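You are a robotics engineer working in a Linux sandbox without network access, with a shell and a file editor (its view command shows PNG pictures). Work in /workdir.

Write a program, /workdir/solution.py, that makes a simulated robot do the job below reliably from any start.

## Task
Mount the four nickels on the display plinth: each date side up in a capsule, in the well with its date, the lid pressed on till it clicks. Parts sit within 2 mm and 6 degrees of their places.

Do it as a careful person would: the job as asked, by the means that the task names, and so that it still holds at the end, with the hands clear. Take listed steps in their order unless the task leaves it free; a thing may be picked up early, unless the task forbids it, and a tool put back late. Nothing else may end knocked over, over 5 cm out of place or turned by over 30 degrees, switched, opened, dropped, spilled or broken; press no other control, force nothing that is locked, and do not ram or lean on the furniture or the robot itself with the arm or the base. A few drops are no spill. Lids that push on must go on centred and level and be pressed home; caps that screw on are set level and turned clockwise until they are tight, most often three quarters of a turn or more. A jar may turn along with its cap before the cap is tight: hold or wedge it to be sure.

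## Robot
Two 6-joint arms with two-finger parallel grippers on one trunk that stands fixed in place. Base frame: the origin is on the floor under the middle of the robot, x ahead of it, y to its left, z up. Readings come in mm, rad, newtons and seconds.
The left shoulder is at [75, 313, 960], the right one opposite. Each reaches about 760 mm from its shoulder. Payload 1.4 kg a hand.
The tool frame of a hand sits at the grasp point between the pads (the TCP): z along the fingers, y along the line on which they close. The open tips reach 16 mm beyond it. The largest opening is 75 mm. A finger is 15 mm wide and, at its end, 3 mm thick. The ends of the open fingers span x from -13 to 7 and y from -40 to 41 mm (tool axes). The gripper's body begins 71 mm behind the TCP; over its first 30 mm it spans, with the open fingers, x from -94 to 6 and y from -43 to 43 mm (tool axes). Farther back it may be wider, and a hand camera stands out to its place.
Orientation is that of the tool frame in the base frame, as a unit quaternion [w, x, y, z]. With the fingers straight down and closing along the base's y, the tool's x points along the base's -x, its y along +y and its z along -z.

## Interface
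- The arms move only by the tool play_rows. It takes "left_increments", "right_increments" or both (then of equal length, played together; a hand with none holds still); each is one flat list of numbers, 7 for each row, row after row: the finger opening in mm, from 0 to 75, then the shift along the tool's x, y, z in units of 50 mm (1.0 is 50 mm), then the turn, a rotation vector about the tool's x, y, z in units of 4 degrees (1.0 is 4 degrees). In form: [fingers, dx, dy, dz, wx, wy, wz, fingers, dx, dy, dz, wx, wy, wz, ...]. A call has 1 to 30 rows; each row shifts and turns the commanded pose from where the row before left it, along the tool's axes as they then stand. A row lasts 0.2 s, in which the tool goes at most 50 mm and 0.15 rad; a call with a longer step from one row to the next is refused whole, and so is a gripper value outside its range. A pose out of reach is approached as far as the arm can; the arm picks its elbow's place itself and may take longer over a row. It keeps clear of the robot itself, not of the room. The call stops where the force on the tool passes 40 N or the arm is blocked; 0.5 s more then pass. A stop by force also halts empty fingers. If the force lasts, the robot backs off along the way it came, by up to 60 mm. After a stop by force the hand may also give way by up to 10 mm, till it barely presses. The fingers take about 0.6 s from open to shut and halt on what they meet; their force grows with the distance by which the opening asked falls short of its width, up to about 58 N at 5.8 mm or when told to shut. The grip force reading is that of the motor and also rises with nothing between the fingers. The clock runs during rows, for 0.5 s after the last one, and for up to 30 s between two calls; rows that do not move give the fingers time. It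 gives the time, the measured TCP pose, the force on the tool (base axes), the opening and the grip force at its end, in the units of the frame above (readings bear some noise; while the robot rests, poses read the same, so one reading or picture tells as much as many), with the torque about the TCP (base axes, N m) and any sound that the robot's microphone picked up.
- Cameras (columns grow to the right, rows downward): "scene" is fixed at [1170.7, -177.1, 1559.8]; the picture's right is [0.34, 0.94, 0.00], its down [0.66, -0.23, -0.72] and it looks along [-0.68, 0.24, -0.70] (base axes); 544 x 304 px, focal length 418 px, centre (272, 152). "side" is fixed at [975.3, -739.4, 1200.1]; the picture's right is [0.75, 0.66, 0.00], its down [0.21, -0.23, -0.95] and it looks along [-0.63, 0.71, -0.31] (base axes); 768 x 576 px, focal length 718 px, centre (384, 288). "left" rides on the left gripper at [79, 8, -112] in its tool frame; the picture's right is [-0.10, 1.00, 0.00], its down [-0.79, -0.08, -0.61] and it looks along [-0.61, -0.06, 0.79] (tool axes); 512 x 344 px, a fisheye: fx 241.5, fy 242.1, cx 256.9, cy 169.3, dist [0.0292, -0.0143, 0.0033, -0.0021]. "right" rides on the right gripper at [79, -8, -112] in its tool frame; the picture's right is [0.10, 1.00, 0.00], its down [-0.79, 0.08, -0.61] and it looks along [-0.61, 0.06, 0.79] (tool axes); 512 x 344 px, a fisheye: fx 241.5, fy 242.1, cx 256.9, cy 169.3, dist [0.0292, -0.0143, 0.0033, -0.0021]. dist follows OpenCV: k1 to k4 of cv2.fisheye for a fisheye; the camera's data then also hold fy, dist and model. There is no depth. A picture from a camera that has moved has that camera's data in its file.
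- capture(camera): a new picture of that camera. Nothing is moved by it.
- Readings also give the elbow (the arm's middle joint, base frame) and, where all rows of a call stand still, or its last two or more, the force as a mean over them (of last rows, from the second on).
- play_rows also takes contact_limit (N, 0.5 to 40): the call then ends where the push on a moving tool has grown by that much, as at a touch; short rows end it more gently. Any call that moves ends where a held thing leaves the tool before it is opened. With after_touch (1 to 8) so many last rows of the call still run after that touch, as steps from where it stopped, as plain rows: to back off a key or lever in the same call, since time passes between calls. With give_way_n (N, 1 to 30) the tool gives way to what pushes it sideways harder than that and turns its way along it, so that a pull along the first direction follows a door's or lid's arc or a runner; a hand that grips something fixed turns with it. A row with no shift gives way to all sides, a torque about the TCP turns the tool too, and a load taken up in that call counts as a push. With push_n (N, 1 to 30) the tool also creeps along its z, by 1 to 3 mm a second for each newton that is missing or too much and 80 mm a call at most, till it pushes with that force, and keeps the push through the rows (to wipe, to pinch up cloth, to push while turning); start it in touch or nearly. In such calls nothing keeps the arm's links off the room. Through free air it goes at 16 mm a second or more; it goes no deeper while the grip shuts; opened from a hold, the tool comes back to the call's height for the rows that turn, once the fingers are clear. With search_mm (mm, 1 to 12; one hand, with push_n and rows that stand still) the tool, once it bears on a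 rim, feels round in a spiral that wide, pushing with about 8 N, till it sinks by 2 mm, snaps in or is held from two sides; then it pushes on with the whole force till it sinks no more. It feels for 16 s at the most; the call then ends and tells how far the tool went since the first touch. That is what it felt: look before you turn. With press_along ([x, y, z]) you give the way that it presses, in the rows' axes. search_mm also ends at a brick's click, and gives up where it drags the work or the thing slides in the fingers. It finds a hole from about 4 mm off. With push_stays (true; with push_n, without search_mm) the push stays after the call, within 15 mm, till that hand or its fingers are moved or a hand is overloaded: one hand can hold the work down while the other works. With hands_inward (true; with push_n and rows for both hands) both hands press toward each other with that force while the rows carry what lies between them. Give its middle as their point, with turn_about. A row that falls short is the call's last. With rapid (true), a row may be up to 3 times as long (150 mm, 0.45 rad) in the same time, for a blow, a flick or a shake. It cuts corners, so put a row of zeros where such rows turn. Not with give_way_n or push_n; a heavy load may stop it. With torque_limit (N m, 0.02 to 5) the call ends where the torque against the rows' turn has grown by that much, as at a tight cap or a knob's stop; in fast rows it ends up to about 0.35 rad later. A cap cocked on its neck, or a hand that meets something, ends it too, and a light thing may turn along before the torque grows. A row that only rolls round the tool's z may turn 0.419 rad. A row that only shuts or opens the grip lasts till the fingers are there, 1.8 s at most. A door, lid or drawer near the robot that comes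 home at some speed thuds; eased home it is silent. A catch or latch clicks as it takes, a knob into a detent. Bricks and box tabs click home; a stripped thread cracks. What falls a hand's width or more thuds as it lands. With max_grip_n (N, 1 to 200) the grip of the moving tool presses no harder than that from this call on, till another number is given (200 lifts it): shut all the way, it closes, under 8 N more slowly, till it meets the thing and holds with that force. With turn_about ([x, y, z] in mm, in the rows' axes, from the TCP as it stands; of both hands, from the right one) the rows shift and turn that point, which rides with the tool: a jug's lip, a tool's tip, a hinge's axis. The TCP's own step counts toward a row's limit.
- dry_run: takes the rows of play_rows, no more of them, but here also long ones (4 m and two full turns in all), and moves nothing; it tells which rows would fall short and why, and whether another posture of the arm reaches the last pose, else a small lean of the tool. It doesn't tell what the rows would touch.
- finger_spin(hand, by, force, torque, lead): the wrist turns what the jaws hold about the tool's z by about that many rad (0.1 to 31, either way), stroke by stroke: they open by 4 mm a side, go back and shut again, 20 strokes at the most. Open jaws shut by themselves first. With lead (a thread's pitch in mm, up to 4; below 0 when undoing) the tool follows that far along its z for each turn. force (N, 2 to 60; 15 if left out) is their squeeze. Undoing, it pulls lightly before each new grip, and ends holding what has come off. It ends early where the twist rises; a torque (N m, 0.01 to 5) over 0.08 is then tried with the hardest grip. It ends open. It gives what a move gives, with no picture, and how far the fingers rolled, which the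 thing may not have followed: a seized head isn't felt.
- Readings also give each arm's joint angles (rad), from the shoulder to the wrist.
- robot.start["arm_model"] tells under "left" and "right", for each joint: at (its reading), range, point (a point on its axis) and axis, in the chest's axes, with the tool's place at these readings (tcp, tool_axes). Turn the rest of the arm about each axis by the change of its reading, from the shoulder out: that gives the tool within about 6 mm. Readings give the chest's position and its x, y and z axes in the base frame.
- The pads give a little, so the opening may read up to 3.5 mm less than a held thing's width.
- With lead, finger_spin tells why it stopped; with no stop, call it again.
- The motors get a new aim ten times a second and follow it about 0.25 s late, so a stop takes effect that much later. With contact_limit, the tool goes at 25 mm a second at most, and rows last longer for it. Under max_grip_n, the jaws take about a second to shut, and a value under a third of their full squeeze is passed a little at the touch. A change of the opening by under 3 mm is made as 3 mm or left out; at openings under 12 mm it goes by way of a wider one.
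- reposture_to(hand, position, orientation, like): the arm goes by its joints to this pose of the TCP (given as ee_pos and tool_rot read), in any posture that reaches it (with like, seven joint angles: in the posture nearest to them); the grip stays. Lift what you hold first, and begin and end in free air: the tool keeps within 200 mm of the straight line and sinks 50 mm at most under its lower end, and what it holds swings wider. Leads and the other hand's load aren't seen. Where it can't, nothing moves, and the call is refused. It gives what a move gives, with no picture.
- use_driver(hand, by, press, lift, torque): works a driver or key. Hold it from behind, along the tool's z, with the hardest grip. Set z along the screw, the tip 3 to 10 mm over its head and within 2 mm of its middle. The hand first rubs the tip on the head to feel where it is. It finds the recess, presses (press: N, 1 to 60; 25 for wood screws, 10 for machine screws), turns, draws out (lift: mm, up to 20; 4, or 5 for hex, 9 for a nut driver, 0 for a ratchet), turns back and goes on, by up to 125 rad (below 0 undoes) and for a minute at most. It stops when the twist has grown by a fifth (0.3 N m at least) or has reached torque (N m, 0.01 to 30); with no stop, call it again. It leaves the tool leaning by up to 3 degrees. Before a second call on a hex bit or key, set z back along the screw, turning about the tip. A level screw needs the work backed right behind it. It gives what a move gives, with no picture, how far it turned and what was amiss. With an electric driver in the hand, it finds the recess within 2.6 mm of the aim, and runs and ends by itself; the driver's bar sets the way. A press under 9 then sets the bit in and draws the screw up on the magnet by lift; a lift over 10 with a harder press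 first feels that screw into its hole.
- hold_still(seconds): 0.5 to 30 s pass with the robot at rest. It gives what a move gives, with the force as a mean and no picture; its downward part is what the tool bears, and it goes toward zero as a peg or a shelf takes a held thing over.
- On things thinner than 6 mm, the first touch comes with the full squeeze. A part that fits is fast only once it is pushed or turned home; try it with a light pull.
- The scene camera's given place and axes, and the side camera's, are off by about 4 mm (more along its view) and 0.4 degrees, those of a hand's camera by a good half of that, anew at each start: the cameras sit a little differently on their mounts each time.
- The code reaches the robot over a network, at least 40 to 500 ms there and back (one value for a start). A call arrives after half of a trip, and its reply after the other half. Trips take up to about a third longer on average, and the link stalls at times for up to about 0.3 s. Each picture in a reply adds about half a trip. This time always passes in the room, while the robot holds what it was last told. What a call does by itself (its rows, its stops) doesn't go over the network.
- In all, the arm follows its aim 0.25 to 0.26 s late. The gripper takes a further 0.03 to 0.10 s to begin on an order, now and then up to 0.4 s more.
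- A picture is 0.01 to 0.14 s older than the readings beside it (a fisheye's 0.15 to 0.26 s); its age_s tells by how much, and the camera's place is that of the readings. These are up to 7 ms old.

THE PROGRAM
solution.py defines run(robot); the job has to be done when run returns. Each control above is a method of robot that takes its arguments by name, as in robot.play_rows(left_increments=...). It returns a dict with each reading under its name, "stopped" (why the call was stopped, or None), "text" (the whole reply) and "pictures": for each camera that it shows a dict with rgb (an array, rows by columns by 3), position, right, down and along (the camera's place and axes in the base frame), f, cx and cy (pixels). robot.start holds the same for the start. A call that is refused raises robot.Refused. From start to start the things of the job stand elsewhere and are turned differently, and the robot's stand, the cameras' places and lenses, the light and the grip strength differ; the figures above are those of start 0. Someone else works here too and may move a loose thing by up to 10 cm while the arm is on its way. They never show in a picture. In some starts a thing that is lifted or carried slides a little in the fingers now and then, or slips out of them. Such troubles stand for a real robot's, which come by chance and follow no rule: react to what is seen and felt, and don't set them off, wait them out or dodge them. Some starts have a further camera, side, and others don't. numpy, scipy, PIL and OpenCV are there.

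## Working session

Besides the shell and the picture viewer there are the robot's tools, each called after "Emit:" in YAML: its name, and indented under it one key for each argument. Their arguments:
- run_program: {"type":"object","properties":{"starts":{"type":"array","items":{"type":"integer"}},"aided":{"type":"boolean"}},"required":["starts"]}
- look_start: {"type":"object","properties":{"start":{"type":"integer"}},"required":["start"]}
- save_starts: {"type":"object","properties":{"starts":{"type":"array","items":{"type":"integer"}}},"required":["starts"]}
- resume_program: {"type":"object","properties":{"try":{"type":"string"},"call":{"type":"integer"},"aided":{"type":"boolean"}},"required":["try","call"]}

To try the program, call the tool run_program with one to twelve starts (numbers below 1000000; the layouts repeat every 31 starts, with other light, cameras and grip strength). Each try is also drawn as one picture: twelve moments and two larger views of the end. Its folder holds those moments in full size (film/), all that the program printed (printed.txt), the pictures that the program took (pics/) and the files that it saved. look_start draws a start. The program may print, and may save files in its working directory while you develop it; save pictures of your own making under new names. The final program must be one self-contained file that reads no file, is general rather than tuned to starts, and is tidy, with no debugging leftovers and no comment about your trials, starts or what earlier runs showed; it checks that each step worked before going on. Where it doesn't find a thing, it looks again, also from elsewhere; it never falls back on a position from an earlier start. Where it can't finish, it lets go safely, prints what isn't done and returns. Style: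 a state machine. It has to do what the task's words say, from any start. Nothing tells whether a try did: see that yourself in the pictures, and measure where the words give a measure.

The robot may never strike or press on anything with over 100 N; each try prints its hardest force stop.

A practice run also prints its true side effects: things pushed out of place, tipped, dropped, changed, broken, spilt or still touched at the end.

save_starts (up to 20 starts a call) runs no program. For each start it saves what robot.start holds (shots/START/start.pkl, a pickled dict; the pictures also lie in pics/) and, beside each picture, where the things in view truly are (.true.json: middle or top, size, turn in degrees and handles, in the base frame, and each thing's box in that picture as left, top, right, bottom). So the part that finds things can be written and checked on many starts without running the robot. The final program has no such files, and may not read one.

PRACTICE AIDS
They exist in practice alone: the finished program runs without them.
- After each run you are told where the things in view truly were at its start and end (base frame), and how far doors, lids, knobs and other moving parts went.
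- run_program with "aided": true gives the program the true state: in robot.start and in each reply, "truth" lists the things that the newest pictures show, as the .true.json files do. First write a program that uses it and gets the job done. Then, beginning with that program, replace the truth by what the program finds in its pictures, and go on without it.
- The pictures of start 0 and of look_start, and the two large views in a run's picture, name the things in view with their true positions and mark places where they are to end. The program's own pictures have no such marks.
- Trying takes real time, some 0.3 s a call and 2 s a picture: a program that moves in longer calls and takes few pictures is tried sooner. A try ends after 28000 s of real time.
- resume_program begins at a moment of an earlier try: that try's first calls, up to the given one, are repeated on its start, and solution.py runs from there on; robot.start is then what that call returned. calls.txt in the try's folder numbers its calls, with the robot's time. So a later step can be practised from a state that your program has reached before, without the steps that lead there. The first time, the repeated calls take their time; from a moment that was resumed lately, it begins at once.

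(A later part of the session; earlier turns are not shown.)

```bash
cd /workdir; cat src/f_world.py src/y_dev.py src/z_run.py
```

```text
# ------------------------------------------------------------------ keeping track of boards and parts

ASPECTS = np.array([0.85, 0.7, 0.55, 0.42])     # of the ellipse as which a leaning part shows
NARROWEST = 6.5                                 # half its width; any narrower, it cannot be told from a line


def find_boards(view, camera, boards, others):
    """Searches a picture for boards one after another; gives the score and the pose of each."""
    unmasked, found = view.hidden.copy(), {}
    for board in others:
        view.hide(transform(inverse(camera) @ board.pose, board.hull()), 1)
    for board in boards:
        yaws = np.radians(np.arange(0, 360, 4))
        if not board.labels and len(board.parts) == len(SQUARE):
            yaws = yaws[:45]
        found[board] = search(view, camera, board.edges(from_afar=True), (520, 0, TABLE_HEIGHT), 450, yaws, 3.5)
        view.hide(transform(inverse(camera) @ found[board][1], board.hull()), 1)
    view.hidden = unmasked
    return found


def follow(view, board, pose, span, turn):
    """The pose of a board that a fixed camera sees within span and turn degrees of pose; None if it does not show."""
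    yaws = flat(pose)[2] + np.radians(np.arange(-turn, turn + 1, 2))
    pose = search(view, view.pose, board.edges(from_afar=True), pose[:3, 3], span, yaws, 3.0)[1]
    fit = Fit([(view, board.edges(), inverse(view.pose) @ pose)], [5, 5, 1e-3, 1e-5, 1e-5, 0.05], (4, 3, 2, 2))
    say("  follow", board.name, fit.count, fit.share)  # DEV
    return level(*flat(pose @ fit.motion)) if fit.count > 70 and fit.share > 0.6 else None


def new_spots(before, then, view, now, way):
    """Small spots in a fixed camera's picture that an earlier one lacks, the strongest and nearest to a way first.

    then and now hold the hulls of the known things in both pictures; what has moved between them is left aside.
    """
    view = View(view.lens)
    for thing in {*then, *now}:
        hulls = [things[thing] for things in (then, now) if thing in things]
        if len(hulls) == 1 or np.abs(hulls[0] - hulls[1]).max() > 8:
            for hull in hulls:
                view.hide(transform(inverse(view.pose), hull), 3)
    ground = np.stack(np.meshgrid(np.arange(320, 800, 3.0), np.arange(-600, 600, 3.0), TABLE_HEIGHT + 6, indexing="ij"), -1)[:, :, 0]
    pixels = view.project(transform(inverse(view.pose), ground))
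    change = np.log((view.sample(pixels) + 25) / (before.sample(pixels) + 25))
    change -= ndimage.median_filter(change[::3, ::3], (9, 9, 1)).repeat(3, 0).repeat(3, 1)[:len(change), :change.shape[1]]
    strength = cv2.GaussianBlur(np.linalg.norm(cv2.GaussianBlur(change, (0, 0), 1), axis=2) * view.shows(pixels), (0, 0), 2.5)
    peaks = (strength == ndimage.maximum_filter(strength, 13)) & (strength > 3 * np.median(strength[view.shows(pixels)]))
    distance = np.linalg.norm(ground[peaks][:, None, :2] - way[:, :2], axis=2).min(1)
    merit = strength[peaks] / (1 + (distance / 150) ** 2)
    say("SPOTS", np.median(strength[view.shows(pixels)]) * 100, *np.c_[ground[peaks][:, :2], strength[peaks] * 100][np.argsort(-merit)[:4]].round())  # DEV
    return ground[peaks][np.argsort(-merit)[:4]]


def fit_board(arm, board, view, guesses, rough):
    """The best fit of a board to a hand's picture from some guesses, and its pose in the camera's frame."""
    spread, reaches = ([8, 8, 8, 0.03, 0.03, 0.05], (9, 7, 5, 3, 2, 2)) if rough else ([2, 2, 2, 0.01, 0.01, 0.01], (5, 3, 2, 2))
    fits = [(Fit([(view, board.edges(), guess)], spread, reaches, transform(inverse(arm.mount @ guess), arm.tip)), guess)
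            for guess in guesses]
    fit, guess = max(fits, key=lambda found: found[0].count * found[0].share)
    return fit, guess @ fit.motion


def locate(arm, board, view, span=0, turn=15):
    """Fits the board in a hand's picture, and corrects the arm's bias and the board's pose to agree with it.

    With a span, the board is first searched for that far from its last pose and turned by up to turn degrees.
    """
    def guess(camera):
        yaws = flat(board.pose)[2] + np.radians(np.arange(-turn, turn + 1, 3))
        return inverse(camera) @ search(view, camera, board.edges(from_afar=True), board.pose[:3, 3], span, yaws, 3.0)[1]

    expected = inverse(arm.camera()) @ board.pose
    if span:
        fit, seen = fit_board(arm, board, view, [guess(arm.camera()), expected], True)
        if fit.share < 0.8 and not arm.sure and turn < 45:
            wrists = np.radians([*itertools.product(range(-9, 13, 3), (-4, 0, 4))])
            fit, seen = fit_board(arm, board, view, [guess(arm.camera(wrist)) for wrist in wrists], True)
        if board.labels:
            fit, seen = fit_board(arm, board, view, [seen @ frame(k * (ROW[1] - ROW[0])) for k in range(-2, 3)], True)
    else:
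        fit, seen = fit_board(arm, board, view, [expected], False)
    trace("locate", arm, board, fit)  # DEV
    tip = inverse(arm.mount @ seen) @ frame(arm.tip)
    surprise = difference(board.pose @ tip, arm.pose())
    moved = (length(surprise[:2]) > 30 or abs(surprise[5]) > 0.17) if arm.sure else length(surprise[:2]) > 55
    say("  surprise", surprise[:3], np.degrees(surprise[3:]), moved) if span else 0  # DEV
    if fit.count < (70 if moved else 30) or fit.share < (0.7 if moved or span and fit.count < 60 else 0.5):
        return False
    looseness = 20 if moved else 0.3 if arm.stance.tilt > 0 else 1
    weights = np.r_[np.array([1, 1, 1, 2, 2, 2.5]) * (0.015 if span else 0.005), np.array([5, 5, 0.01]) * looseness]
    for _ in range(4):
        pose, jacobian = arm.chain.forward(arm.now(), arm.tip)
        lever = np.cross(UP, pose[:3, 3] - board.pose[:3, 3])
        slope = np.c_[jacobian, -np.eye(6)[:, :2], -np.r_[lever, UP]]
        change = weights * (np.linalg.pinv(slope * weights) @ difference(board.pose @ tip, pose))
        arm.bias = arm.bias + change[:6]
        board.pose = level(*flat(board.pose) + change[6:])
    arm.sure = True
    return True


def note_dates(arm, board, view):
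    """Keeps a flattened picture, free of shading, of each label that shows wholly and sharper than before."""
    grid = np.stack(np.meshgrid(np.arange(-20.5, 20.6, 0.25), np.arange(7.5, -7.6, -0.25), 0), -1)[:, :, 0]
    for k, label in enumerate(board.labels):
        pixels = view.project(transform(inverse(arm.camera()) @ board.pose, grid + label))
        scale = np.linalg.svd([(pixels[0, -1] - pixels[0, 0]) / 41, (pixels[-1, 0] - pixels[0, 0]) / 15])[1][1]
        if scale > board.dates[k][0] and view.shows(pixels).all():
            shade = view.sample(pixels).mean(2)
            shade /= cv2.GaussianBlur(cv2.dilate(shade, np.ones((15, 15))), (0, 0), 8)
            board.dates[k] = (scale, shade - cv2.GaussianBlur(shade, (0, 0), 6))


def pair_dates(plinth, coin_board):
    """For each well the number of the coin label that looks like its own, and the lead over the next best pairing."""
    if any(patch is None for _, patch in plinth.dates + coin_board.dates):
        return None, 0
    likeness = np.array([[cv2.matchTemplate(coin, well[6:-6, 8:-8], cv2.TM_CCOEFF_NORMED).max()
                          for _, coin in coin_board.dates] for _, well in plinth.dates])
    wells = range(len(ROW))
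    ranked = sorted((likeness[wells, order].sum(), order) for order in itertools.permutations(wells))
    say("DATES", ranked[-1][1], ranked[-1][0] - ranked[-2][0], likeness[wells, ranked[-1][1]], np.array([s for s, _ in plinth.dates + coin_board.dates]))  # DEV
    return ranked[-1][1], ranked[-1][0] - ranked[-2][0]


def note_face(arm, coin, view):
    """Learns a coin's date side on its pedestal; tells of a stray coin, by its relief at any turn, which side is up."""
    grid = np.stack(np.meshgrid(*[np.arange(-12, 12.1, 0.25)] * 2, COIN.height), -1)[:, :, 0]
    relief = np.log(view.sample(view.project(transform(inverse(arm.camera()) @ coin.board.pose, grid + coin.place))).mean(2) + 10)
    inside = (np.linalg.norm(grid[..., :2], axis=2) < 8.6).astype(np.float32)
    for _ in range(2):
        relief -= cv2.GaussianBlur(relief * inside, (0, 0), 6) / (cv2.GaussianBlur(inside, (0, 0), 6) + 1e-6)
    spokes = np.arange(1, 8.2, 0.5)[:, None] * np.exp(2j * np.pi * np.arange(90) / 90)
    polar = ndimage.map_coordinates(relief, np.array([spokes.imag, spokes.real]) * 4 + 48, order=1)
    polar = (polar - polar.mean(1, keepdims=True)) * np.sqrt(np.abs(spokes))
    face = fft.rfft(polar / (length(polar) + 1e-6))
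    if coin.board.name == "coin":
        coin.faces.append(face)
    elif coin.board.name == "table" and coin.faces:
        coin.likeness = max(coin.likeness, *(fft.irfft((face * known.conj()).sum(0)).max() for known in coin.faces))
        coin.flipped = coin.likeness < min(0.4, coin.other_likeness + 0.14 - 0.04 * coin.turns)
        say("  FACE", coin.likeness, coin.other_likeness, coin.flipped)  # DEV


def mottling(view, to_camera):
    """How uneven a coin's face is, against the step in colour at its rim. Print, a corner or a gleam is far more so."""
    points = np.array([circle(COIN.height * UP, radius, ANY, 0)[:, :3] for radius in (2, 4, 6, 8, 12.8)])
    pixels = view.project(transform(to_camera, points))
    colour, shown = np.log(view.sample(pixels) + 10), view.shows(pixels)
    face, plane = colour[:-1][shown[:-1]], points[:-1][shown[:-1]]
    if len(face) < 60 or not shown[-1].any():
        return 1.0
    step = np.median((colour[-1] - colour[-2])[shown[-1]] ** 2 @ LIGHT)
    return np.sqrt(np.mean((face - plane @ np.linalg.lstsq(plane, face)[0]) ** 2) / (step + 1e-9))


def measure(arm, part, view):
    """How well a part shows about where it is taken to be (0: not at all), and a copy of it that lies as it shows.

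    A stray one may lean or lie upside down, and its size gives its height.
    """
    kind, stray, leans = part.kind, part.board.name == "table", part.lean.any()
    top, give = kind.height * UP, 0.4 if leans else 0.1
    spread = [3, 3, 8, give, give, 1e-5] if stray else [3, 3, 1e-3, 1e-5, 1e-5, 1e-5]
    to_camera = inverse(arm.camera()) @ part.board.pose
    ways = [(0, part.lean), (0, -part.lean)] if leans else [(side, part.lean) for side in range(len(kind.sides) if stray else 1)]
    fits = []
    for side, lean in ways:
        pose = frame(part.place + top, lean) @ frame(-top)
        fit = Fit([(view, kind.sides[side] if stray else kind.edges, to_camera @ pose)], spread, (5, 3, 2, 2), top)
        fits.append((fit, side, pose @ fit.motion))
    fit, side, pose = max(fits, key=lambda found: found[0].share - 0.15 * found[1])
    trace("sight", arm, part, fit)  # DEV
    shown = copy.copy(part)
    shown.place, shown.lean = transform(pose, top) - top, turn_of(pose) * (1, 1, 0) * leans
    shown.flipped = part.flipped if kind is COIN else bool(side)
    share = fit.share - (mottling(view, to_camera @ pose) if stray and kind is COIN else 0)
    say("  measure", fit.share, fit.agreeing.mean(), share, np.degrees(length(shown.lean)), side, shown.place) if stray else 0  # DEV
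    there = fit.agreeing.mean() > 0.4 and share > 0.55 and -7 < shown.place[2] < 32 and pose[2, 2] * kind.radius > NARROWEST
    return share * there, shown


def sight(arm, part, view):
    """Refines how a part lies; tells whether it is there."""
    share, shown = measure(arm, part, view)
    if share:
        part.lie_as(shown)
        if part.kind is COIN and not part.lean.any() and length(part.position() - arm.camera()[:3, 3]) < 180:
            note_face(arm, part, view)
    return share > 0


def scan(arm, part, view, span, plausible=bool):
    """Searches for a part within span of its place, and takes it to lie as it shows best; tells whether it does."""
    kind, camera, unmasked, found = part.kind, arm.camera(), view.hidden, []
    rounds = [(kind.looks, [1], [0])]
    if part.board.name == "table":
        rounds += [(kind.sides[-1:], [1], [0]),
                   (kind.sides[:1], ASPECTS[ASPECTS * kind.radius > NARROWEST], np.radians(np.arange(0, 180, 15)))]
    for looks, aspects, yaws in rounds:
        view.hidden = unmasked.copy()
        for _ in range(3):
            score, pose, aspect = max(((*search(view, camera, squashed(look, aspect), part.position(), span, yaws, 1.5), aspect)
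                                       for look in looks for aspect in aspects), key=lambda option: option[0])
            guess = copy.copy(part)
            guess.place, guess.lean = transform(inverse(part.board.pose), pose[:3, 3]), np.arccos(aspect) * pose[:3, 0]
            say("  scan", score, aspect, guess.place)  # DEV
            share, shown = measure(arm, guess, view) if score > 0.15 else (0, None)
            if share and plausible(shown):
                found.append((share - 0.08 * (aspect < 1), shown))
                break
            view.hide(transform(inverse(camera) @ pose, kind.hull()), 0)
    view.hidden = unmasked
    if found:
        part.lie_as(max(found, key=lambda option: option[0])[1])
        sight(arm, part, view)
    return bool(found)


def looks_empty(arm, capsule, view):
    """The floor of a capsule is plain, which a coin is only where its glare dazzles the camera."""
    floor = np.vstack([circle((0, 0, 4), radius, ANY, 0, count=int(8 * radius))[:, :3] for radius in np.arange(1, 7.6, 0.5)])
    pixels = view.project(transform(inverse(arm.camera()) @ capsule.board.pose, floor + capsule.place))
    shade = view.sample(pixels[None])[0, view.shows(pixels)].mean(1)
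    say("  floor", len(shade) / len(floor), shade.std() / shade.mean() if len(shade) else 0, shade.mean() if len(shade) else 0)  # DEV
    return len(shade) > len(floor) / 2 and shade.std() < 0.065 * shade.mean() and shade.mean() < 230


def sight_held(arm, view):
    """Refines where the held part sits between the fingers; tells whether it is there."""
    to_camera = inverse(arm.mount) @ frame(arm.held_at, arm.stance.level)
    fit = Fit([(view, arm.held.kind.edges, to_camera)], [3, 0.5, 1e-3, 1e-5, 1e-5, 1e-5], (5, 3, 2, 2))
    trace("held", arm, arm.held, fit)  # DEV
    if fit.count < 12 or fit.share < 0.55:
        return False
    arm.held_at = arm.held_at + arm.stance.level @ fit.state[:3]
    return True


# DEV-BEGIN
import pickle
np.set_printoptions(precision=2, suppress=True, linewidth=220)
LOG = []
OUT = []
TRUTH = [None]


class Fatal(Exception):
    pass


def say(*words):
    OUT.append(" ".join(str(np.round(w, 2)) if isinstance(w, (float, np.ndarray)) else str(w) for w in words))


def trace(kind, arm, *more):
    r = arm.reading
    entry = dict(kind=kind, hand=arm.hand, aim=arm.aim.copy(), q=arm.joints(), bias=arm.bias.copy(), mount=arm.mount, tool=arm.pose((0, 0, 0)),
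                 opening=arm.read("opening"), t=r["time_s"], trim=arm.trim.copy())
    if kind in ("play", "reposture"):
        extra = [l for l in r["text"].split("\n") if not l.startswith(("left_", "right_", "chest", "time_s")) and "joints allow" not in l]
        say(" ", kind, arm.hand[0], r["time_s"], "tip", arm.pose()[:3, 3], "lag", (1e3 * (arm.aim - arm.joints())).round(1), "F", arm.read("contact_force"),
            "op", arm.read("opening"), arm.read("finger_force"), r["stopped"] or "", *extra)
    elif kind == "picture":
        entry["reply"] = more[0]
        TRUTH[:] = [more[0].get("truth")]
        entry["n"] = sum(e["kind"] == "picture" for e in LOG)
        say("  picture", entry["n"])
    elif kind == "locate":
        entry.update(board=more[0].name, pose=more[0].pose.copy(), edges=more[0].edges(), held=arm.held and arm.held.kind.name, held_at=arm.held_at)
        say("  locate", more[0].name, more[1].count, more[1].share, more[1].state[:3], np.degrees(more[1].state[3:6]), more[1].state[6:10])
    elif kind in ("sight", "held"):
        entry.update(part=more[0].kind.name, place=more[0].place.copy(), pose=more[0].board.pose.copy(), held_at=arm.held_at, tilt=arm.stance.tilt)
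        say("  " + kind, more[0].kind.name, more[1].count, more[1].share, more[1].state[:2], more[1].state[8:10], "->", more[0].place + more[1].state[:3])
    elif kind == "calibrate":
        say("  calibrate", more[0].share, more[0].state[:3], more[0].state[6])
    LOG.append(entry)


def truth(part):
    """(dz, tilt) of the true thing of the part's kind nearest to where it is believed to be, and its offset from the plinth's well."""
    t = TRUTH[0]
    if not t:
        return ""
    t = t["things"] if isinstance(t, dict) else t
    key = {"capsule": "coin capsule", "coin": "nickel", "lid": "capsule lid"}[part.kind.name]
    c = [x for x in t if key in x["name"]]
    if not c:
        return "truth: none"
    x = min(c, key=lambda x: length(x["centre"] - part.position()))
    if part.board.name == "table":
        return f"truth {x['name']} {x['centre']} tilt {x.get('tilt')}"
    p = [x for x in t if x["name"] == "display plinth"]
    o = ""
    if p and part.board.name == "plinth":
        o = (transform(inverse(level(*p[0]["centre"][:2], np.radians(p[0]["yaw"]))), x["centre"]) - min(ROW, key=lambda r: length(r - part.place)))[:2].round(1)
    return f"truth {x['name']} z {x['centre'][2] - 760} tilt {x.get('tilt')} {o}"


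def held_truth(arm, part):
    t = TRUTH[0]
    if not t:
        return ""
    t = t["things"] if isinstance(t, dict) else t
    key = {"capsule": "coin capsule", "coin": " nickel", "lid": "capsule lid"}[part.kind.name]
    c = [x for x in t if key in x["name"]]
    x = c and min(c, key=lambda x: length(x["centre"] - arm.pose()[:3, 3]))
    return x and (x["centre"], x.get("tilt"))


INJECT = []


def inject(job):
    """Test faults: an offset of the release, or a drop at a share of the way."""
    e = job.errand
    if not INJECT or e.board is not job.plinth:
        return 0
    what = INJECT.pop(0)
    say("INJECT", what)
    if what is None:
        return 0
    if what[0] == "drop":
        a = e.arm
        goal = transform(e.board.pose, e.place + (what[2], what[3], 0))
        a.travel(a.pose()[:3, 3] * (1 - what[1]) + goal * what[1], CARRY_HEIGHT)
        a.grip(e.part.kind.gape)
        raise Trouble("dropped for a test")
    return np.r_[what, 0]


class Counted:
    """The robot, with its calls counted for checkpoints."""
    def __init__(self, robot):
        self.robot, self.start, self.Refused, self.calls = robot, robot.start, robot.Refused, 0

    def __getattr__(self, name):
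        if name.startswith("__"):
        def call(**k):
            self.calls += 1
            return getattr(self.robot, name)(**k)
        return call

    def __reduce__(self):
        return (int, (self.calls,))


def checkpoint(job, state=None):
    if isinstance(job.robot, Counted):
        say("@", job.robot.calls, state and state.__name__)
        job.resume = state and state.__name__
        pickle.dump(job, open(f"job{job.robot.calls}.pkl", "wb"))


def restore(robot, path):
    job = pickle.load(open(path, "rb"))
    robot.calls = job.robot
    for holder in [job] + job.arms:
        holder.robot = robot
    return job


def dump():
    for e in LOG:
        if "reply" in e:
            e["reply"] = dict(pictures={k: dict(p, rgb=cv2.imencode(".jpg", p["rgb"], [1, 97, cv2.IMWRITE_JPEG_SAMPLING_FACTOR, 0x111111])[1]) for k, p in e["reply"]["pictures"].items()},
                              truth=e["reply"].get("truth"))
    pickle.dump(LOG, open("log.pkl", "wb"))
    open("out.txt", "w").write("\n".join(OUT) + "\n")
# DEV-END


def run(robot):
    job = Job(robot)
    state = job.survey
    while state:
        try:
            state = state()
        except (Trouble, robot.Refused) as trouble:
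            print(f"Setback in {state.__name__}: {trouble}")
            job.setbacks += 1
            state = job.recover if job.setbacks < 2 * PATIENCE else None
    job.report()
```

```bash
cd /workdir; cat src/d_chain.py src/e_arm.py; cat w/hook_gather.py w/hook_plain.py w/mk.sh w/final.py
```

```text
# ------------------------------------------------------------------ kinematics

JOINTS = [0, 1, 3, 4, 5, 6]     # of the seven readings: base, shoulder, elbow, wrist pitch, wrist yaw, roll
STRAIGHTEST_ELBOW = 0.25


def tool_turn(yaw, tilt):
    """Tool axes with the closing line level; a positive tilt leans the fingers toward yaw, away from the camera."""
    return Rotation.from_euler("ZY", [yaw, -tilt]).as_matrix() @ np.diag([-1.0, 1.0, -1.0])


class Chain:
    def __init__(self, model, chest):
        self.zero = np.array(model["at"])[JOINTS]
        self.limits = np.array(model["range"])[JOINTS]
        self.points = transform(chest, model["point"])[JOINTS]
        axes = np.array(model["axis"])[JOINTS] @ chest[:3, :3].T
        self.axes = axes / np.linalg.norm(axes, axis=1)[:, None]
        self.tool = chest @ frame(model["tcp"], Rotation.from_matrix(np.array(model["tool_axes"]).T).as_matrix())

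    def forward(self, joints, point=(0, 0, 0)):
        """Pose of a point of the tool, and its Jacobian."""
        link, axes, points = np.eye(4), [], []
        turns = Rotation.from_rotvec(self.axes * (joints - self.zero)[:, None]).as_matrix()
        for axis, origin, turn in zip(self.axes, self.points, turns):
            axes.append(link[:3, :3] @ axis)
            points.append(transform(link, origin))
            link = link @ frame(origin - turn @ origin, turn)
        pose = link @ self.tool @ frame(point)
        return pose, np.vstack([np.cross(axes, pose[:3, 3] - points).T, np.transpose(axes)])

    def allows(self, joints, margin):
        return bool(np.all((joints > self.limits[:, 0] + margin) & (joints < self.limits[:, 1] - margin)))

    def solve(self, goal, joints, point=(0, 0, 0), roll=None):
        """Joints for a pose of a point of the tool, or None. With roll, that joint is set and the yaw left free."""
        joints, scale = np.array(joints, float), np.array([1, 1, 1, 300, 300, 300])
        for _ in range(40):
            pose, jacobian = self.forward(joints, point)
            error = difference(goal, pose)
            if roll is not None:
                error[3:] = np.cross(pose[:3, :3] @ goal[2, :3], UP)
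                error[5], jacobian[5] = roll - joints[5], np.eye(6)[5]
            error, jacobian = error * scale, jacobian * scale[:, None]
            if np.abs(error).max() < 0.002:
                return joints
            step = np.linalg.solve(jacobian.T @ jacobian + np.eye(6), jacobian.T @ error)
            joints = joints + step * min(1, 0.3 / np.abs(step).max())
            joints[2] = max(joints[2], STRAIGHTEST_ELBOW)
        return None


# ------------------------------------------------------------------ one arm

RESERVE = 12.0      # of the reach, for what the camera may yet correct
EASY_ELBOW = 0.6    # any straighter, the arm begins to sway
FRICTION = np.array([4.5, 14.0, 7.5, 10.5, 9.5, 10.0]) * 1e-3     # how far a joint trails its aim
DETOUR = np.array([5.0, 2.0, 6.0, 6.0, 10.0, 10.0]) * 1e-3
JOINT_PACE = np.array([0.1, 0.07, 0.09, 0.12, 0.15, 0.15])        # in one row
STIFFNESS = np.array([80.0, 80.0, 80.0, 10.0, 10.0, 10.0]) * 1e3  # N mm per rad
FINGER_BACK = np.array([(6.2, 0.5, 13.7), (6.2, 2.3, 13.7), (6.9, 7.1, -14.2), (6.1, 21.7, -47.3)])
FINGER_PAD = np.array([(-33.4, 0, -27.3), (-20.1, 0, -2.3), (-8.3, 0, 11.7)])
FINGER_HULLS = [np.vstack([FINGER_BACK[:3], FINGER_PAD[1:]]),
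                np.vstack([FINGER_BACK[2:], FINGER_PAD[:2], [(6, 24, -56), (4, 22, -72), (-45, 0, -72)]])]
BODY_HULL = [(x, y, z) for x, z in ((2, -72), (-12, -58), (2, -100), (-5, -135)) for y in (-41, 41)]


class Trouble(Exception):
    """A step did not work out."""


class Stance:
    """A way to hold the tool. Its tip is the corner of the fingers' ends that then lies lowest."""

    def __init__(self, tilt_degrees, roll):
        self.tilt, self.roll = np.radians(tilt_degrees), roll
        self.tip = np.array([np.clip(tilt_degrees, -7.0, 6.3), 0, 15.3])
        self.level = tool_turn(0, self.tilt).T

    def __reduce__(self):  # DEV
        return ([k for k, v in globals().items() if v is self] + [(Stance, (np.degrees(self.tilt), self.roll))])[0]  # DEV


UPRIGHT = Stance(0, 0.0)
OVERHEAD = Stance(-26, 2.0)     # reaches far and looks down on the fingertips; more tilt brings the gripper's heel too low
PUSHING = Stance(38, 0.0)       # reaches farther; more tilt brings the camera too low
TIPPING = Stance(54, 0.0)       # leans a cocked part past upright


def finger_edges(opening):
    parts = []
    for side in (-1, 1):
        for corners in (FINGER_BACK, FINGER_PAD):
            parts.append(polyline(((corners + (0, opening / 2, 0)) * (1, side, 1))[::-side], (-1, 0, 0), 0, 1.5, 0.4))
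    return np.vstack(parts)


class Arm:
    """Joint-level control. The true joints are taken to be the read ones plus a bias that the camera measures."""

    def __init__(self, robot, hand):
        self.robot, self.hand, self.reading = robot, hand, robot.start
        self.side = 1 if hand == "left" else -1
        chest = frame(self.reading["chest position"], np.transpose(self.reading["chest axes"]))
        self.chain = Chain(robot.start["arm_model"][hand], chest)
        self.base = self.chain.points[0]
        self.bias, self.trim = np.zeros(6), np.zeros(3)
        self.held, self.held_at = None, None
        self.stance, self.tip = UPRIGHT, UPRIGHT.tip
        self.other_lean, self.sure = (np.zeros(6), np.zeros(3)), False
        self.opening, self.clicked, self.adrift = 75.0, False, False
        self.aim, self.command = self.joints(), self.read_pose()
        self.mount = self.given_mount = inverse(self.read_pose()) @ View(self.reading["pictures"][hand]).pose
        self.reach = self.reach_in(OVERHEAD)

    def read(self, name):
        return self.reading[f"{self.hand}_{name}"]

    def read_pose(self):
        w, *xyz = self.read("tool_rot")
        return frame(self.read("ee_pos"), Rotation.from_quat([*xyz, w]).as_matrix())

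    def joints(self):
        """The read joints, sharpened by the tool position, which is read more finely."""
        joints = np.array(self.read("joint angles"))[JOINTS]
        pose, jacobian = self.chain.forward(joints)
        miss = self.read_pose()[:3, 3] - pose[:3, 3]
        return joints + np.linalg.lstsq(np.vstack([jacobian[:3], 200 * np.eye(6)]), np.r_[miss, np.zeros(6)])[0]

    def now(self):
        return self.joints() + self.bias

    def use(self, stance):
        """Changes the stance. Leaning the other way loads the wrist the other way, with a bias of its own."""
        if (stance.tilt > 0) != (self.stance.tilt > 0):
            self.other_lean, (self.bias, self.trim) = (self.bias, self.trim), self.other_lean
            self.sure = False
        self.stance, self.tip = stance, stance.tip

    def pose(self, point=None):
        return self.chain.forward(self.now(), self.tip if point is None else point)[0]

    def camera(self, wrist=(0, 0)):
        return self.chain.forward(self.now() + np.r_[0, 0, 0, wrist, 0])[0] @ self.mount

    def solve(self, position, stance, point=None):
        """True joints that put the tip, or another point of the tool, at position; None where out of reach."""
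        roll = -self.side * stance.roll + self.bias[5]
        guess = [-heading(position - self.base), 0.8, 1.2, 1.0, np.pi / 2, roll]
        goal = frame(position, tool_turn(0, stance.tilt))
        joints = self.chain.solve(goal, guess, stance.tip if point is None else point, roll)
        return joints if joints is not None and self.chain.allows(joints - self.bias, 0.04) else None

    def reach_in(self, stance):
        """How far from its base the arm can work in a stance."""
        near, far = 450.0, 700.0
        for _ in range(8):
            radius = (near + far) / 2
            spot = (self.base[0] + radius, self.base[1], TABLE_HEIGHT + 15)
            near, far = (near, radius) if self.solve(np.array(spot), stance) is None else (radius, far)
        return near - RESERVE

    def spare(self, position):
        return self.reach - length((position - self.base)[:2])

    def toward(self, position, radius):
        """The point nearest to position within radius of the arm's base."""
        away = (position - self.base) * (1, 1, 0)
        return position - away * max(0, 1 - radius / length(away))

    def manages(self, joints):
        """Whether true joints leave the arm some room to give way."""
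        return joints is not None and self.chain.allows(joints - self.bias, 0.2) and joints[2] > 0.45

    def stance_for(self, position, yaw, tilt_degrees):
        """The stance that gives the tool this yaw and tilt with its tip at position; None where out of reach."""
        guess = [-heading(position - self.base), 0.8, 1.2, 1.0, np.pi / 2, 0]
        goal = frame(position, tool_turn(yaw, np.radians(tilt_degrees)))
        joints = self.chain.solve(goal, guess, Stance(tilt_degrees, 0).tip)
        if not self.manages(joints):
            return None
        return Stance(tilt_degrees, -self.side * (joints - self.bias)[5])

    def joints_for(self, position, point=None):
        joints = self.solve(position, self.stance, point)
        if joints is None:
            raise Trouble(f"the {self.hand} arm does not reach {position.round()}")
        return joints

    def joints_near(self, position, elbow=EASY_ELBOW):
        """Joints for position or, where the elbow would be too straight, for the first point toward the base where it is not."""
        for radius in np.arange(min(length((position - self.base)[:2]), 690), 200, -4):
            joints = self.solve(self.toward(position, radius), self.stance)
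            if joints is not None and (joints - self.bias)[2] >= elbow:
                return joints
        return self.joints_for(position)

    def play(self, aims, **options):
        """One row for each set of joint aims. Rows are rounded as the robot rounds them, so that no error adds up."""
        for first in range(0, len(aims), 30):
            rows, command = [], self.command
            for aim in aims[first:first + 30]:
                step = inverse(command) @ self.chain.forward(aim)[0]
                shift, turn = step[:3, 3].round(1), np.degrees(turn_of(step)).round(2)
                command = command @ frame(shift, np.radians(turn))
                rows += [self.opening, *shift / 50, *turn / 4]
            self.reading = self.robot.play_rows(**{f"{self.hand}_increments": [float(v) for v in rows]}, **options)
            self.aim, self.command = aim, command
            trace("play", self)  # DEV
            self.listen(self.reading)
            if self.reading["stopped"]:
                self.aim, self.command, self.adrift = self.joints(), self.read_pose(), True
                raise Trouble(self.reading["stopped"])

    def listen(self, reply):
        self.clicked |= any(sound in reply.get("text", "").partition("heard")[2] for sound in ("snap", "click"))

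    def realign(self):
        """Sets the robot's commanded pose anew, which is in doubt after a stop or a row that fell short. Needs free air."""
        if not self.adrift:
            return
        pose = self.chain.forward(self.aim)[0]
        *xyz, w = Rotation.from_matrix(pose[:3, :3]).as_quat().tolist()
        try:
            self.reading = self.robot.reposture_to(hand=self.hand, position=pose[:3, 3].tolist(), orientation=[w, *xyz],
                                                   like=np.insert(self.aim, 2, 0).tolist())
        except self.robot.Refused:
            return
        self.command, self.adrift = pose, False
        trace("reposture", self)  # DEV

    def ramp(self, aims, pace):
        """Rows from the present aim through the given ones, at most pace mm each."""
        rows, last = [], self.aim
        for aim in aims:
            ways = np.array([self.chain.forward(joints)[1] @ (aim - last) for joints in np.linspace(last, aim, 3)])
            shift, turn = np.linalg.norm(ways.reshape(3, 2, 3), axis=2).max(0)
            count = int(max(shift / pace, turn / 0.12, np.abs((aim - last) / JOINT_PACE).max())) + 1
            rows += list(np.linspace(last, aim, count + 1)[1:])
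            last = aim
        return rows

    def move(self, *stops, pace=30, **options):
        """Goes through true joint positions, to within some millimetres, easing in and out."""
        rows = np.array([self.aim] + self.ramp([joints - self.bias for joints in stops], pace))
        self.play(list(ndimage.uniform_filter1d(np.pad(rows, ((0, 2), (0, 0)), "edge"), 3, 0, mode="nearest")), **options)

    def travel(self, position, height):
        """Rises to height and swings round the arm's base to above position, or as near to it as it reaches."""
        start, end = (self.toward(spot, self.reach - 10 if self.stance is OVERHEAD else np.inf) - self.base
                      for spot in (self.pose()[:3, 3], position))
        stops = []
        for share in np.linspace(0, 1, int(length((end - start)[:2]) / 60) + 2):
            radius = (1 - share) * length(start[:2]) + share * length(end[:2])
            angle = heading(start) + share * wrap(heading(end) - heading(start))
            stops.append(self.joints_near(np.r_[self.base[:2] + radius * np.array([np.cos(angle), np.sin(angle)]), height]))
        self.move(*stops, pace=25)

    def glide(self, goal, steps):
        """Goes straight to true joints; the aim leads each joint by its friction, or the hand would drift aside."""
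        start = self.now()
        lead = FRICTION * np.clip((goal - start) / FRICTION, -1, 1)
        start, end = start - self.bias + lead, goal - self.bias + lead
        self.play(self.ramp(np.linspace(start, end, steps), 14) + [end, end - lead])

    def rise(self, height):
        climb = abs(height - self.pose()[2, 3])
        elbow = min(EASY_ELBOW, self.joints()[2] + 0.004 * (climb - 30))
        self.glide(self.joints_near(np.r_[self.pose()[:2, 3], height], elbow), int(climb / 9) + 3)

    def settle(self, position, point=None):
        """Comes straight down onto a place, after a small detour that makes every joint arrive from the same side.

        The last row takes back the lead over the friction, under which the arm would creep on.
        """
        way = np.array([1, -1, -1, 1, self.side, self.side])
        above, goal = (self.joints_for(position + self.trim + rise * UP, point) - self.bias - way * FRICTION for rise in (5, 0))
        detour = above + way * (2 * FRICTION + DETOUR)
        self.play(self.ramp([detour], 12) + [*np.linspace(detour, above, 4), *np.linspace(above, goal, 5)[1:],
                                             goal, goal, goal + way * FRICTION])

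    def exert(self, joints, force, torque=(0, 0, 0)):
        """The aim that holds the arm at true joints while its tip exerts a force and a torque."""
        load = self.chain.forward(joints, self.tip)[1].T @ np.r_[force, torque] / STIFFNESS
        return joints - self.bias + load + FRICTION * np.clip(load / FRICTION, -1, 1)

    def touch(self, position, force):
        """Lays the fingertips on what lies at about position, with a light force."""
        aim = self.exert(self.joints_for(position), -force * UP)
        self.play(self.ramp([aim], 6) + [aim])

    def grip(self, opening, **options):
        self.opening = float(opening)
        self.play([self.aim], **options)

    def grips(self, kind):
        return abs(self.read("opening") + 1 - 2 * kind.radius) < 2.5

    def held_height(self):
        """Of the held part's underside over the tip."""
        return (self.stance.level.T @ (self.held_at - self.tip))[2]

    def picture(self):
        reply = self.robot.capture(camera=self.hand)
        trace("picture", self, reply)  # DEV
        self.listen(reply)
        return View(reply["pictures"][self.hand])

    def view(self):
        """A picture with the gripper masked, taken at rest so that the last readings hold for it."""
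        view = self.picture()
        for _ in range(2):
            if length((view.pose @ inverse(self.given_mount) - self.read_pose())[:3, 3]) > 1.5:
                say("  restless")  # DEV
                self.play([self.aim] * 3)
                view = self.picture()
        for hull in self.gripper():
            view.hide(transform(inverse(self.mount), hull))
        return view

    def gripper(self):
        """Convex pieces of the gripper, in the tool's frame."""
        return [(hull + (0, self.read("opening") / 2, 0)) * (1, side, 1) for hull in FINGER_HULLS for side in (-1, 1)] + [BODY_HULL]

    def limbs(self):
        """Convex pieces that hold the whole arm, in the base frame."""
        tool, cube = self.pose((0, 0, 0)), np.array([*itertools.product((-1, 1), repeat=3)])
        spine = [self.base, self.read("elbow"), transform(tool, (-44, 0, -240)), transform(tool, (-44, 0, -100))]
        links = [np.vstack([start + 35 * cube, end + 35 * cube]) for start, end in zip(spine, spine[1:])]
        return links + [transform(tool, hull) for hull in self.gripper() + [(0, 0, -85) + cube * (90, 40, 25)]]

    def calibrate(self):
        """How well the outline of the fingers shows at three openings, and where the camera sits according to it."""
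        shots = []
        for opening in (20, 45, 75):
            self.opening = opening
            self.play([self.aim] * 3)
            shots.append((self.picture(), finger_edges(self.read("opening")), inverse(self.mount)))
        self.given_mount = inverse(self.read_pose()) @ shots[-1][0].pose
        fit = Fit(shots, [4, 4, 4, 1e-4, 1e-4, 1e-4], (12, 9, 6, 4, 3, 2, 2))
        trace("calibrate", self, fit)  # DEV
        return fit.share, inverse(fit.motion) @ self.mount
MAXT=14
def _things():
    t=TRUTH[0];return t['things'] if isinstance(t,dict) else t
def gather():
    rnd=np.random.default_rng(int(abs(job.arms[0].read('ee_pos')[0])*100))
    parts=job.parts();rnd.shuffle(parts)
    parts.sort(key=lambda p:p.kind is not COIN)
    used=[]
    for part in parts:
        arm=max(job.arms,key=lambda a:a.spare(part.position()))
        if arm.spare(part.position())<5: continue
        job.errand=Errand(arm,part,job.wells[0],job.plinth,job.wells[0].place_for(CAPSULE))
        try:
            job.pick()
            for _ in range(300):
                b=[job.plinth,job.plinth,job.coin_board,part.board][rnd.integers(4)]
                if rnd.random()<0.2 and b.posts:
                    vac=[p for p in b.posts if not b.parts_at(p)]
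                    if not vac: continue
                    a=rnd.uniform(0,7);q=vac[rnd.integers(len(vac))]+(b.post_radius+rnd.uniform(1,6))*np.array([np.cos(a),np.sin(a),0])
                else:
                    k=int(rnd.random()<0.7);q=np.r_[rnd.uniform(-1,1,2)*b.size/2,0];q[k]=rnd.choice([-1,1])*(b.size[k]/2+rnd.uniform(0.5,0.6*part.kind.radius))
                q=transform(b.pose,q)
                if arm.spare(q)>25 and q[0]>345 and all(length((q-u)[:2])>45 for u in used+[p.position() for p in job.parts()]):break
            arm.travel(q,CARRY_HEIGHT);job.look(arm,b,60)
            for _ in range(2): arm.settle(np.r_[q[:2],CARRY_HEIGHT],arm.held_at)
            arm.held=None;arm.grip(part.kind.gape);arm.opening=75.
            arm.travel(q+np.r_[rnd.normal(0,8,2),0],HIGH-40);job.look(arm,job.table,28)
            key={"capsule":"coin capsule","coin":" nickel","lid":"capsule lid"}[part.kind.name]
            c=[x for x in _things() if key in x['name'] and all(length((x['centre']-u)[:2])>4 for u in used+[p.position() for p in job.parts()])]
            if not c: say('LOST');continue
            x=min(c,key=lambda x:length((x['centre']-q)[:2]));pos=np.array(x['centre']);used.append(pos)
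            def note(tag):
                LOG.append(dict(kind='sample',tag=tag,n=sum(e['kind']=='picture' for e in LOG)-1,part=part.kind.name,truth=x,camera=arm.camera(),mount=arm.mount,opening=arm.read('opening'),
                    boards={b.name:b.pose.copy() for b in job.boards},known=[(p.board.name,p.kind.name,p.place.copy()) for p in job.parts()],others=list(used[:-1]),tip=arm.pose(),things=_things()))
            note('first');print(part.kind.name[:3],b.name[:3],x.get('tilt'),int(pos[2]-760),end='; ')
            if arm.spare(pos)>0 and pos[0]>310:
                arm.opening=part.kind.gape;arm.travel(pos,CARRY_HEIGHT);job.look(arm,job.table,28);note('low')
        except (Trouble,robot_.Refused) as t:
            say('TROUBLE',t);arm.held=None;arm.grip(60);arm.rise(CARRY_HEIGHT)
robot_=job.robot
def stop(job,state):
    if state.__name__=='decide':
        gather();return True
MAXT=14
def stop(job,state): return False
# dev build: sh w/mk.sh [checkpoint path]
cd /workdir; sh w/build.sh; (echo "import sys; sys.path.insert(0,'/workdir/w')"; echo "from lib import *"; echo "RESUME='$1'"; cat w/drv.py) > solution.py
# builds the self-contained solution: python w/final.py [out]
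import glob,sys,re
text=''.join(open(f).read() for f in sorted(glob.glob('/workdir/src/[a-xz]_*.py')))
text='\n'.join(l for l in text.split('\n') if not l.rstrip().endswith('# DEV'))
text=re.sub(r'\n\n\n(    [^\n])',r'\n\n\1',text)
text=re.sub(r'\n{4,}','\n\n\n',text)
open(sys.argv[1] if len(sys.argv)>1 else '/workdir/solution.py','w').write(text)
```

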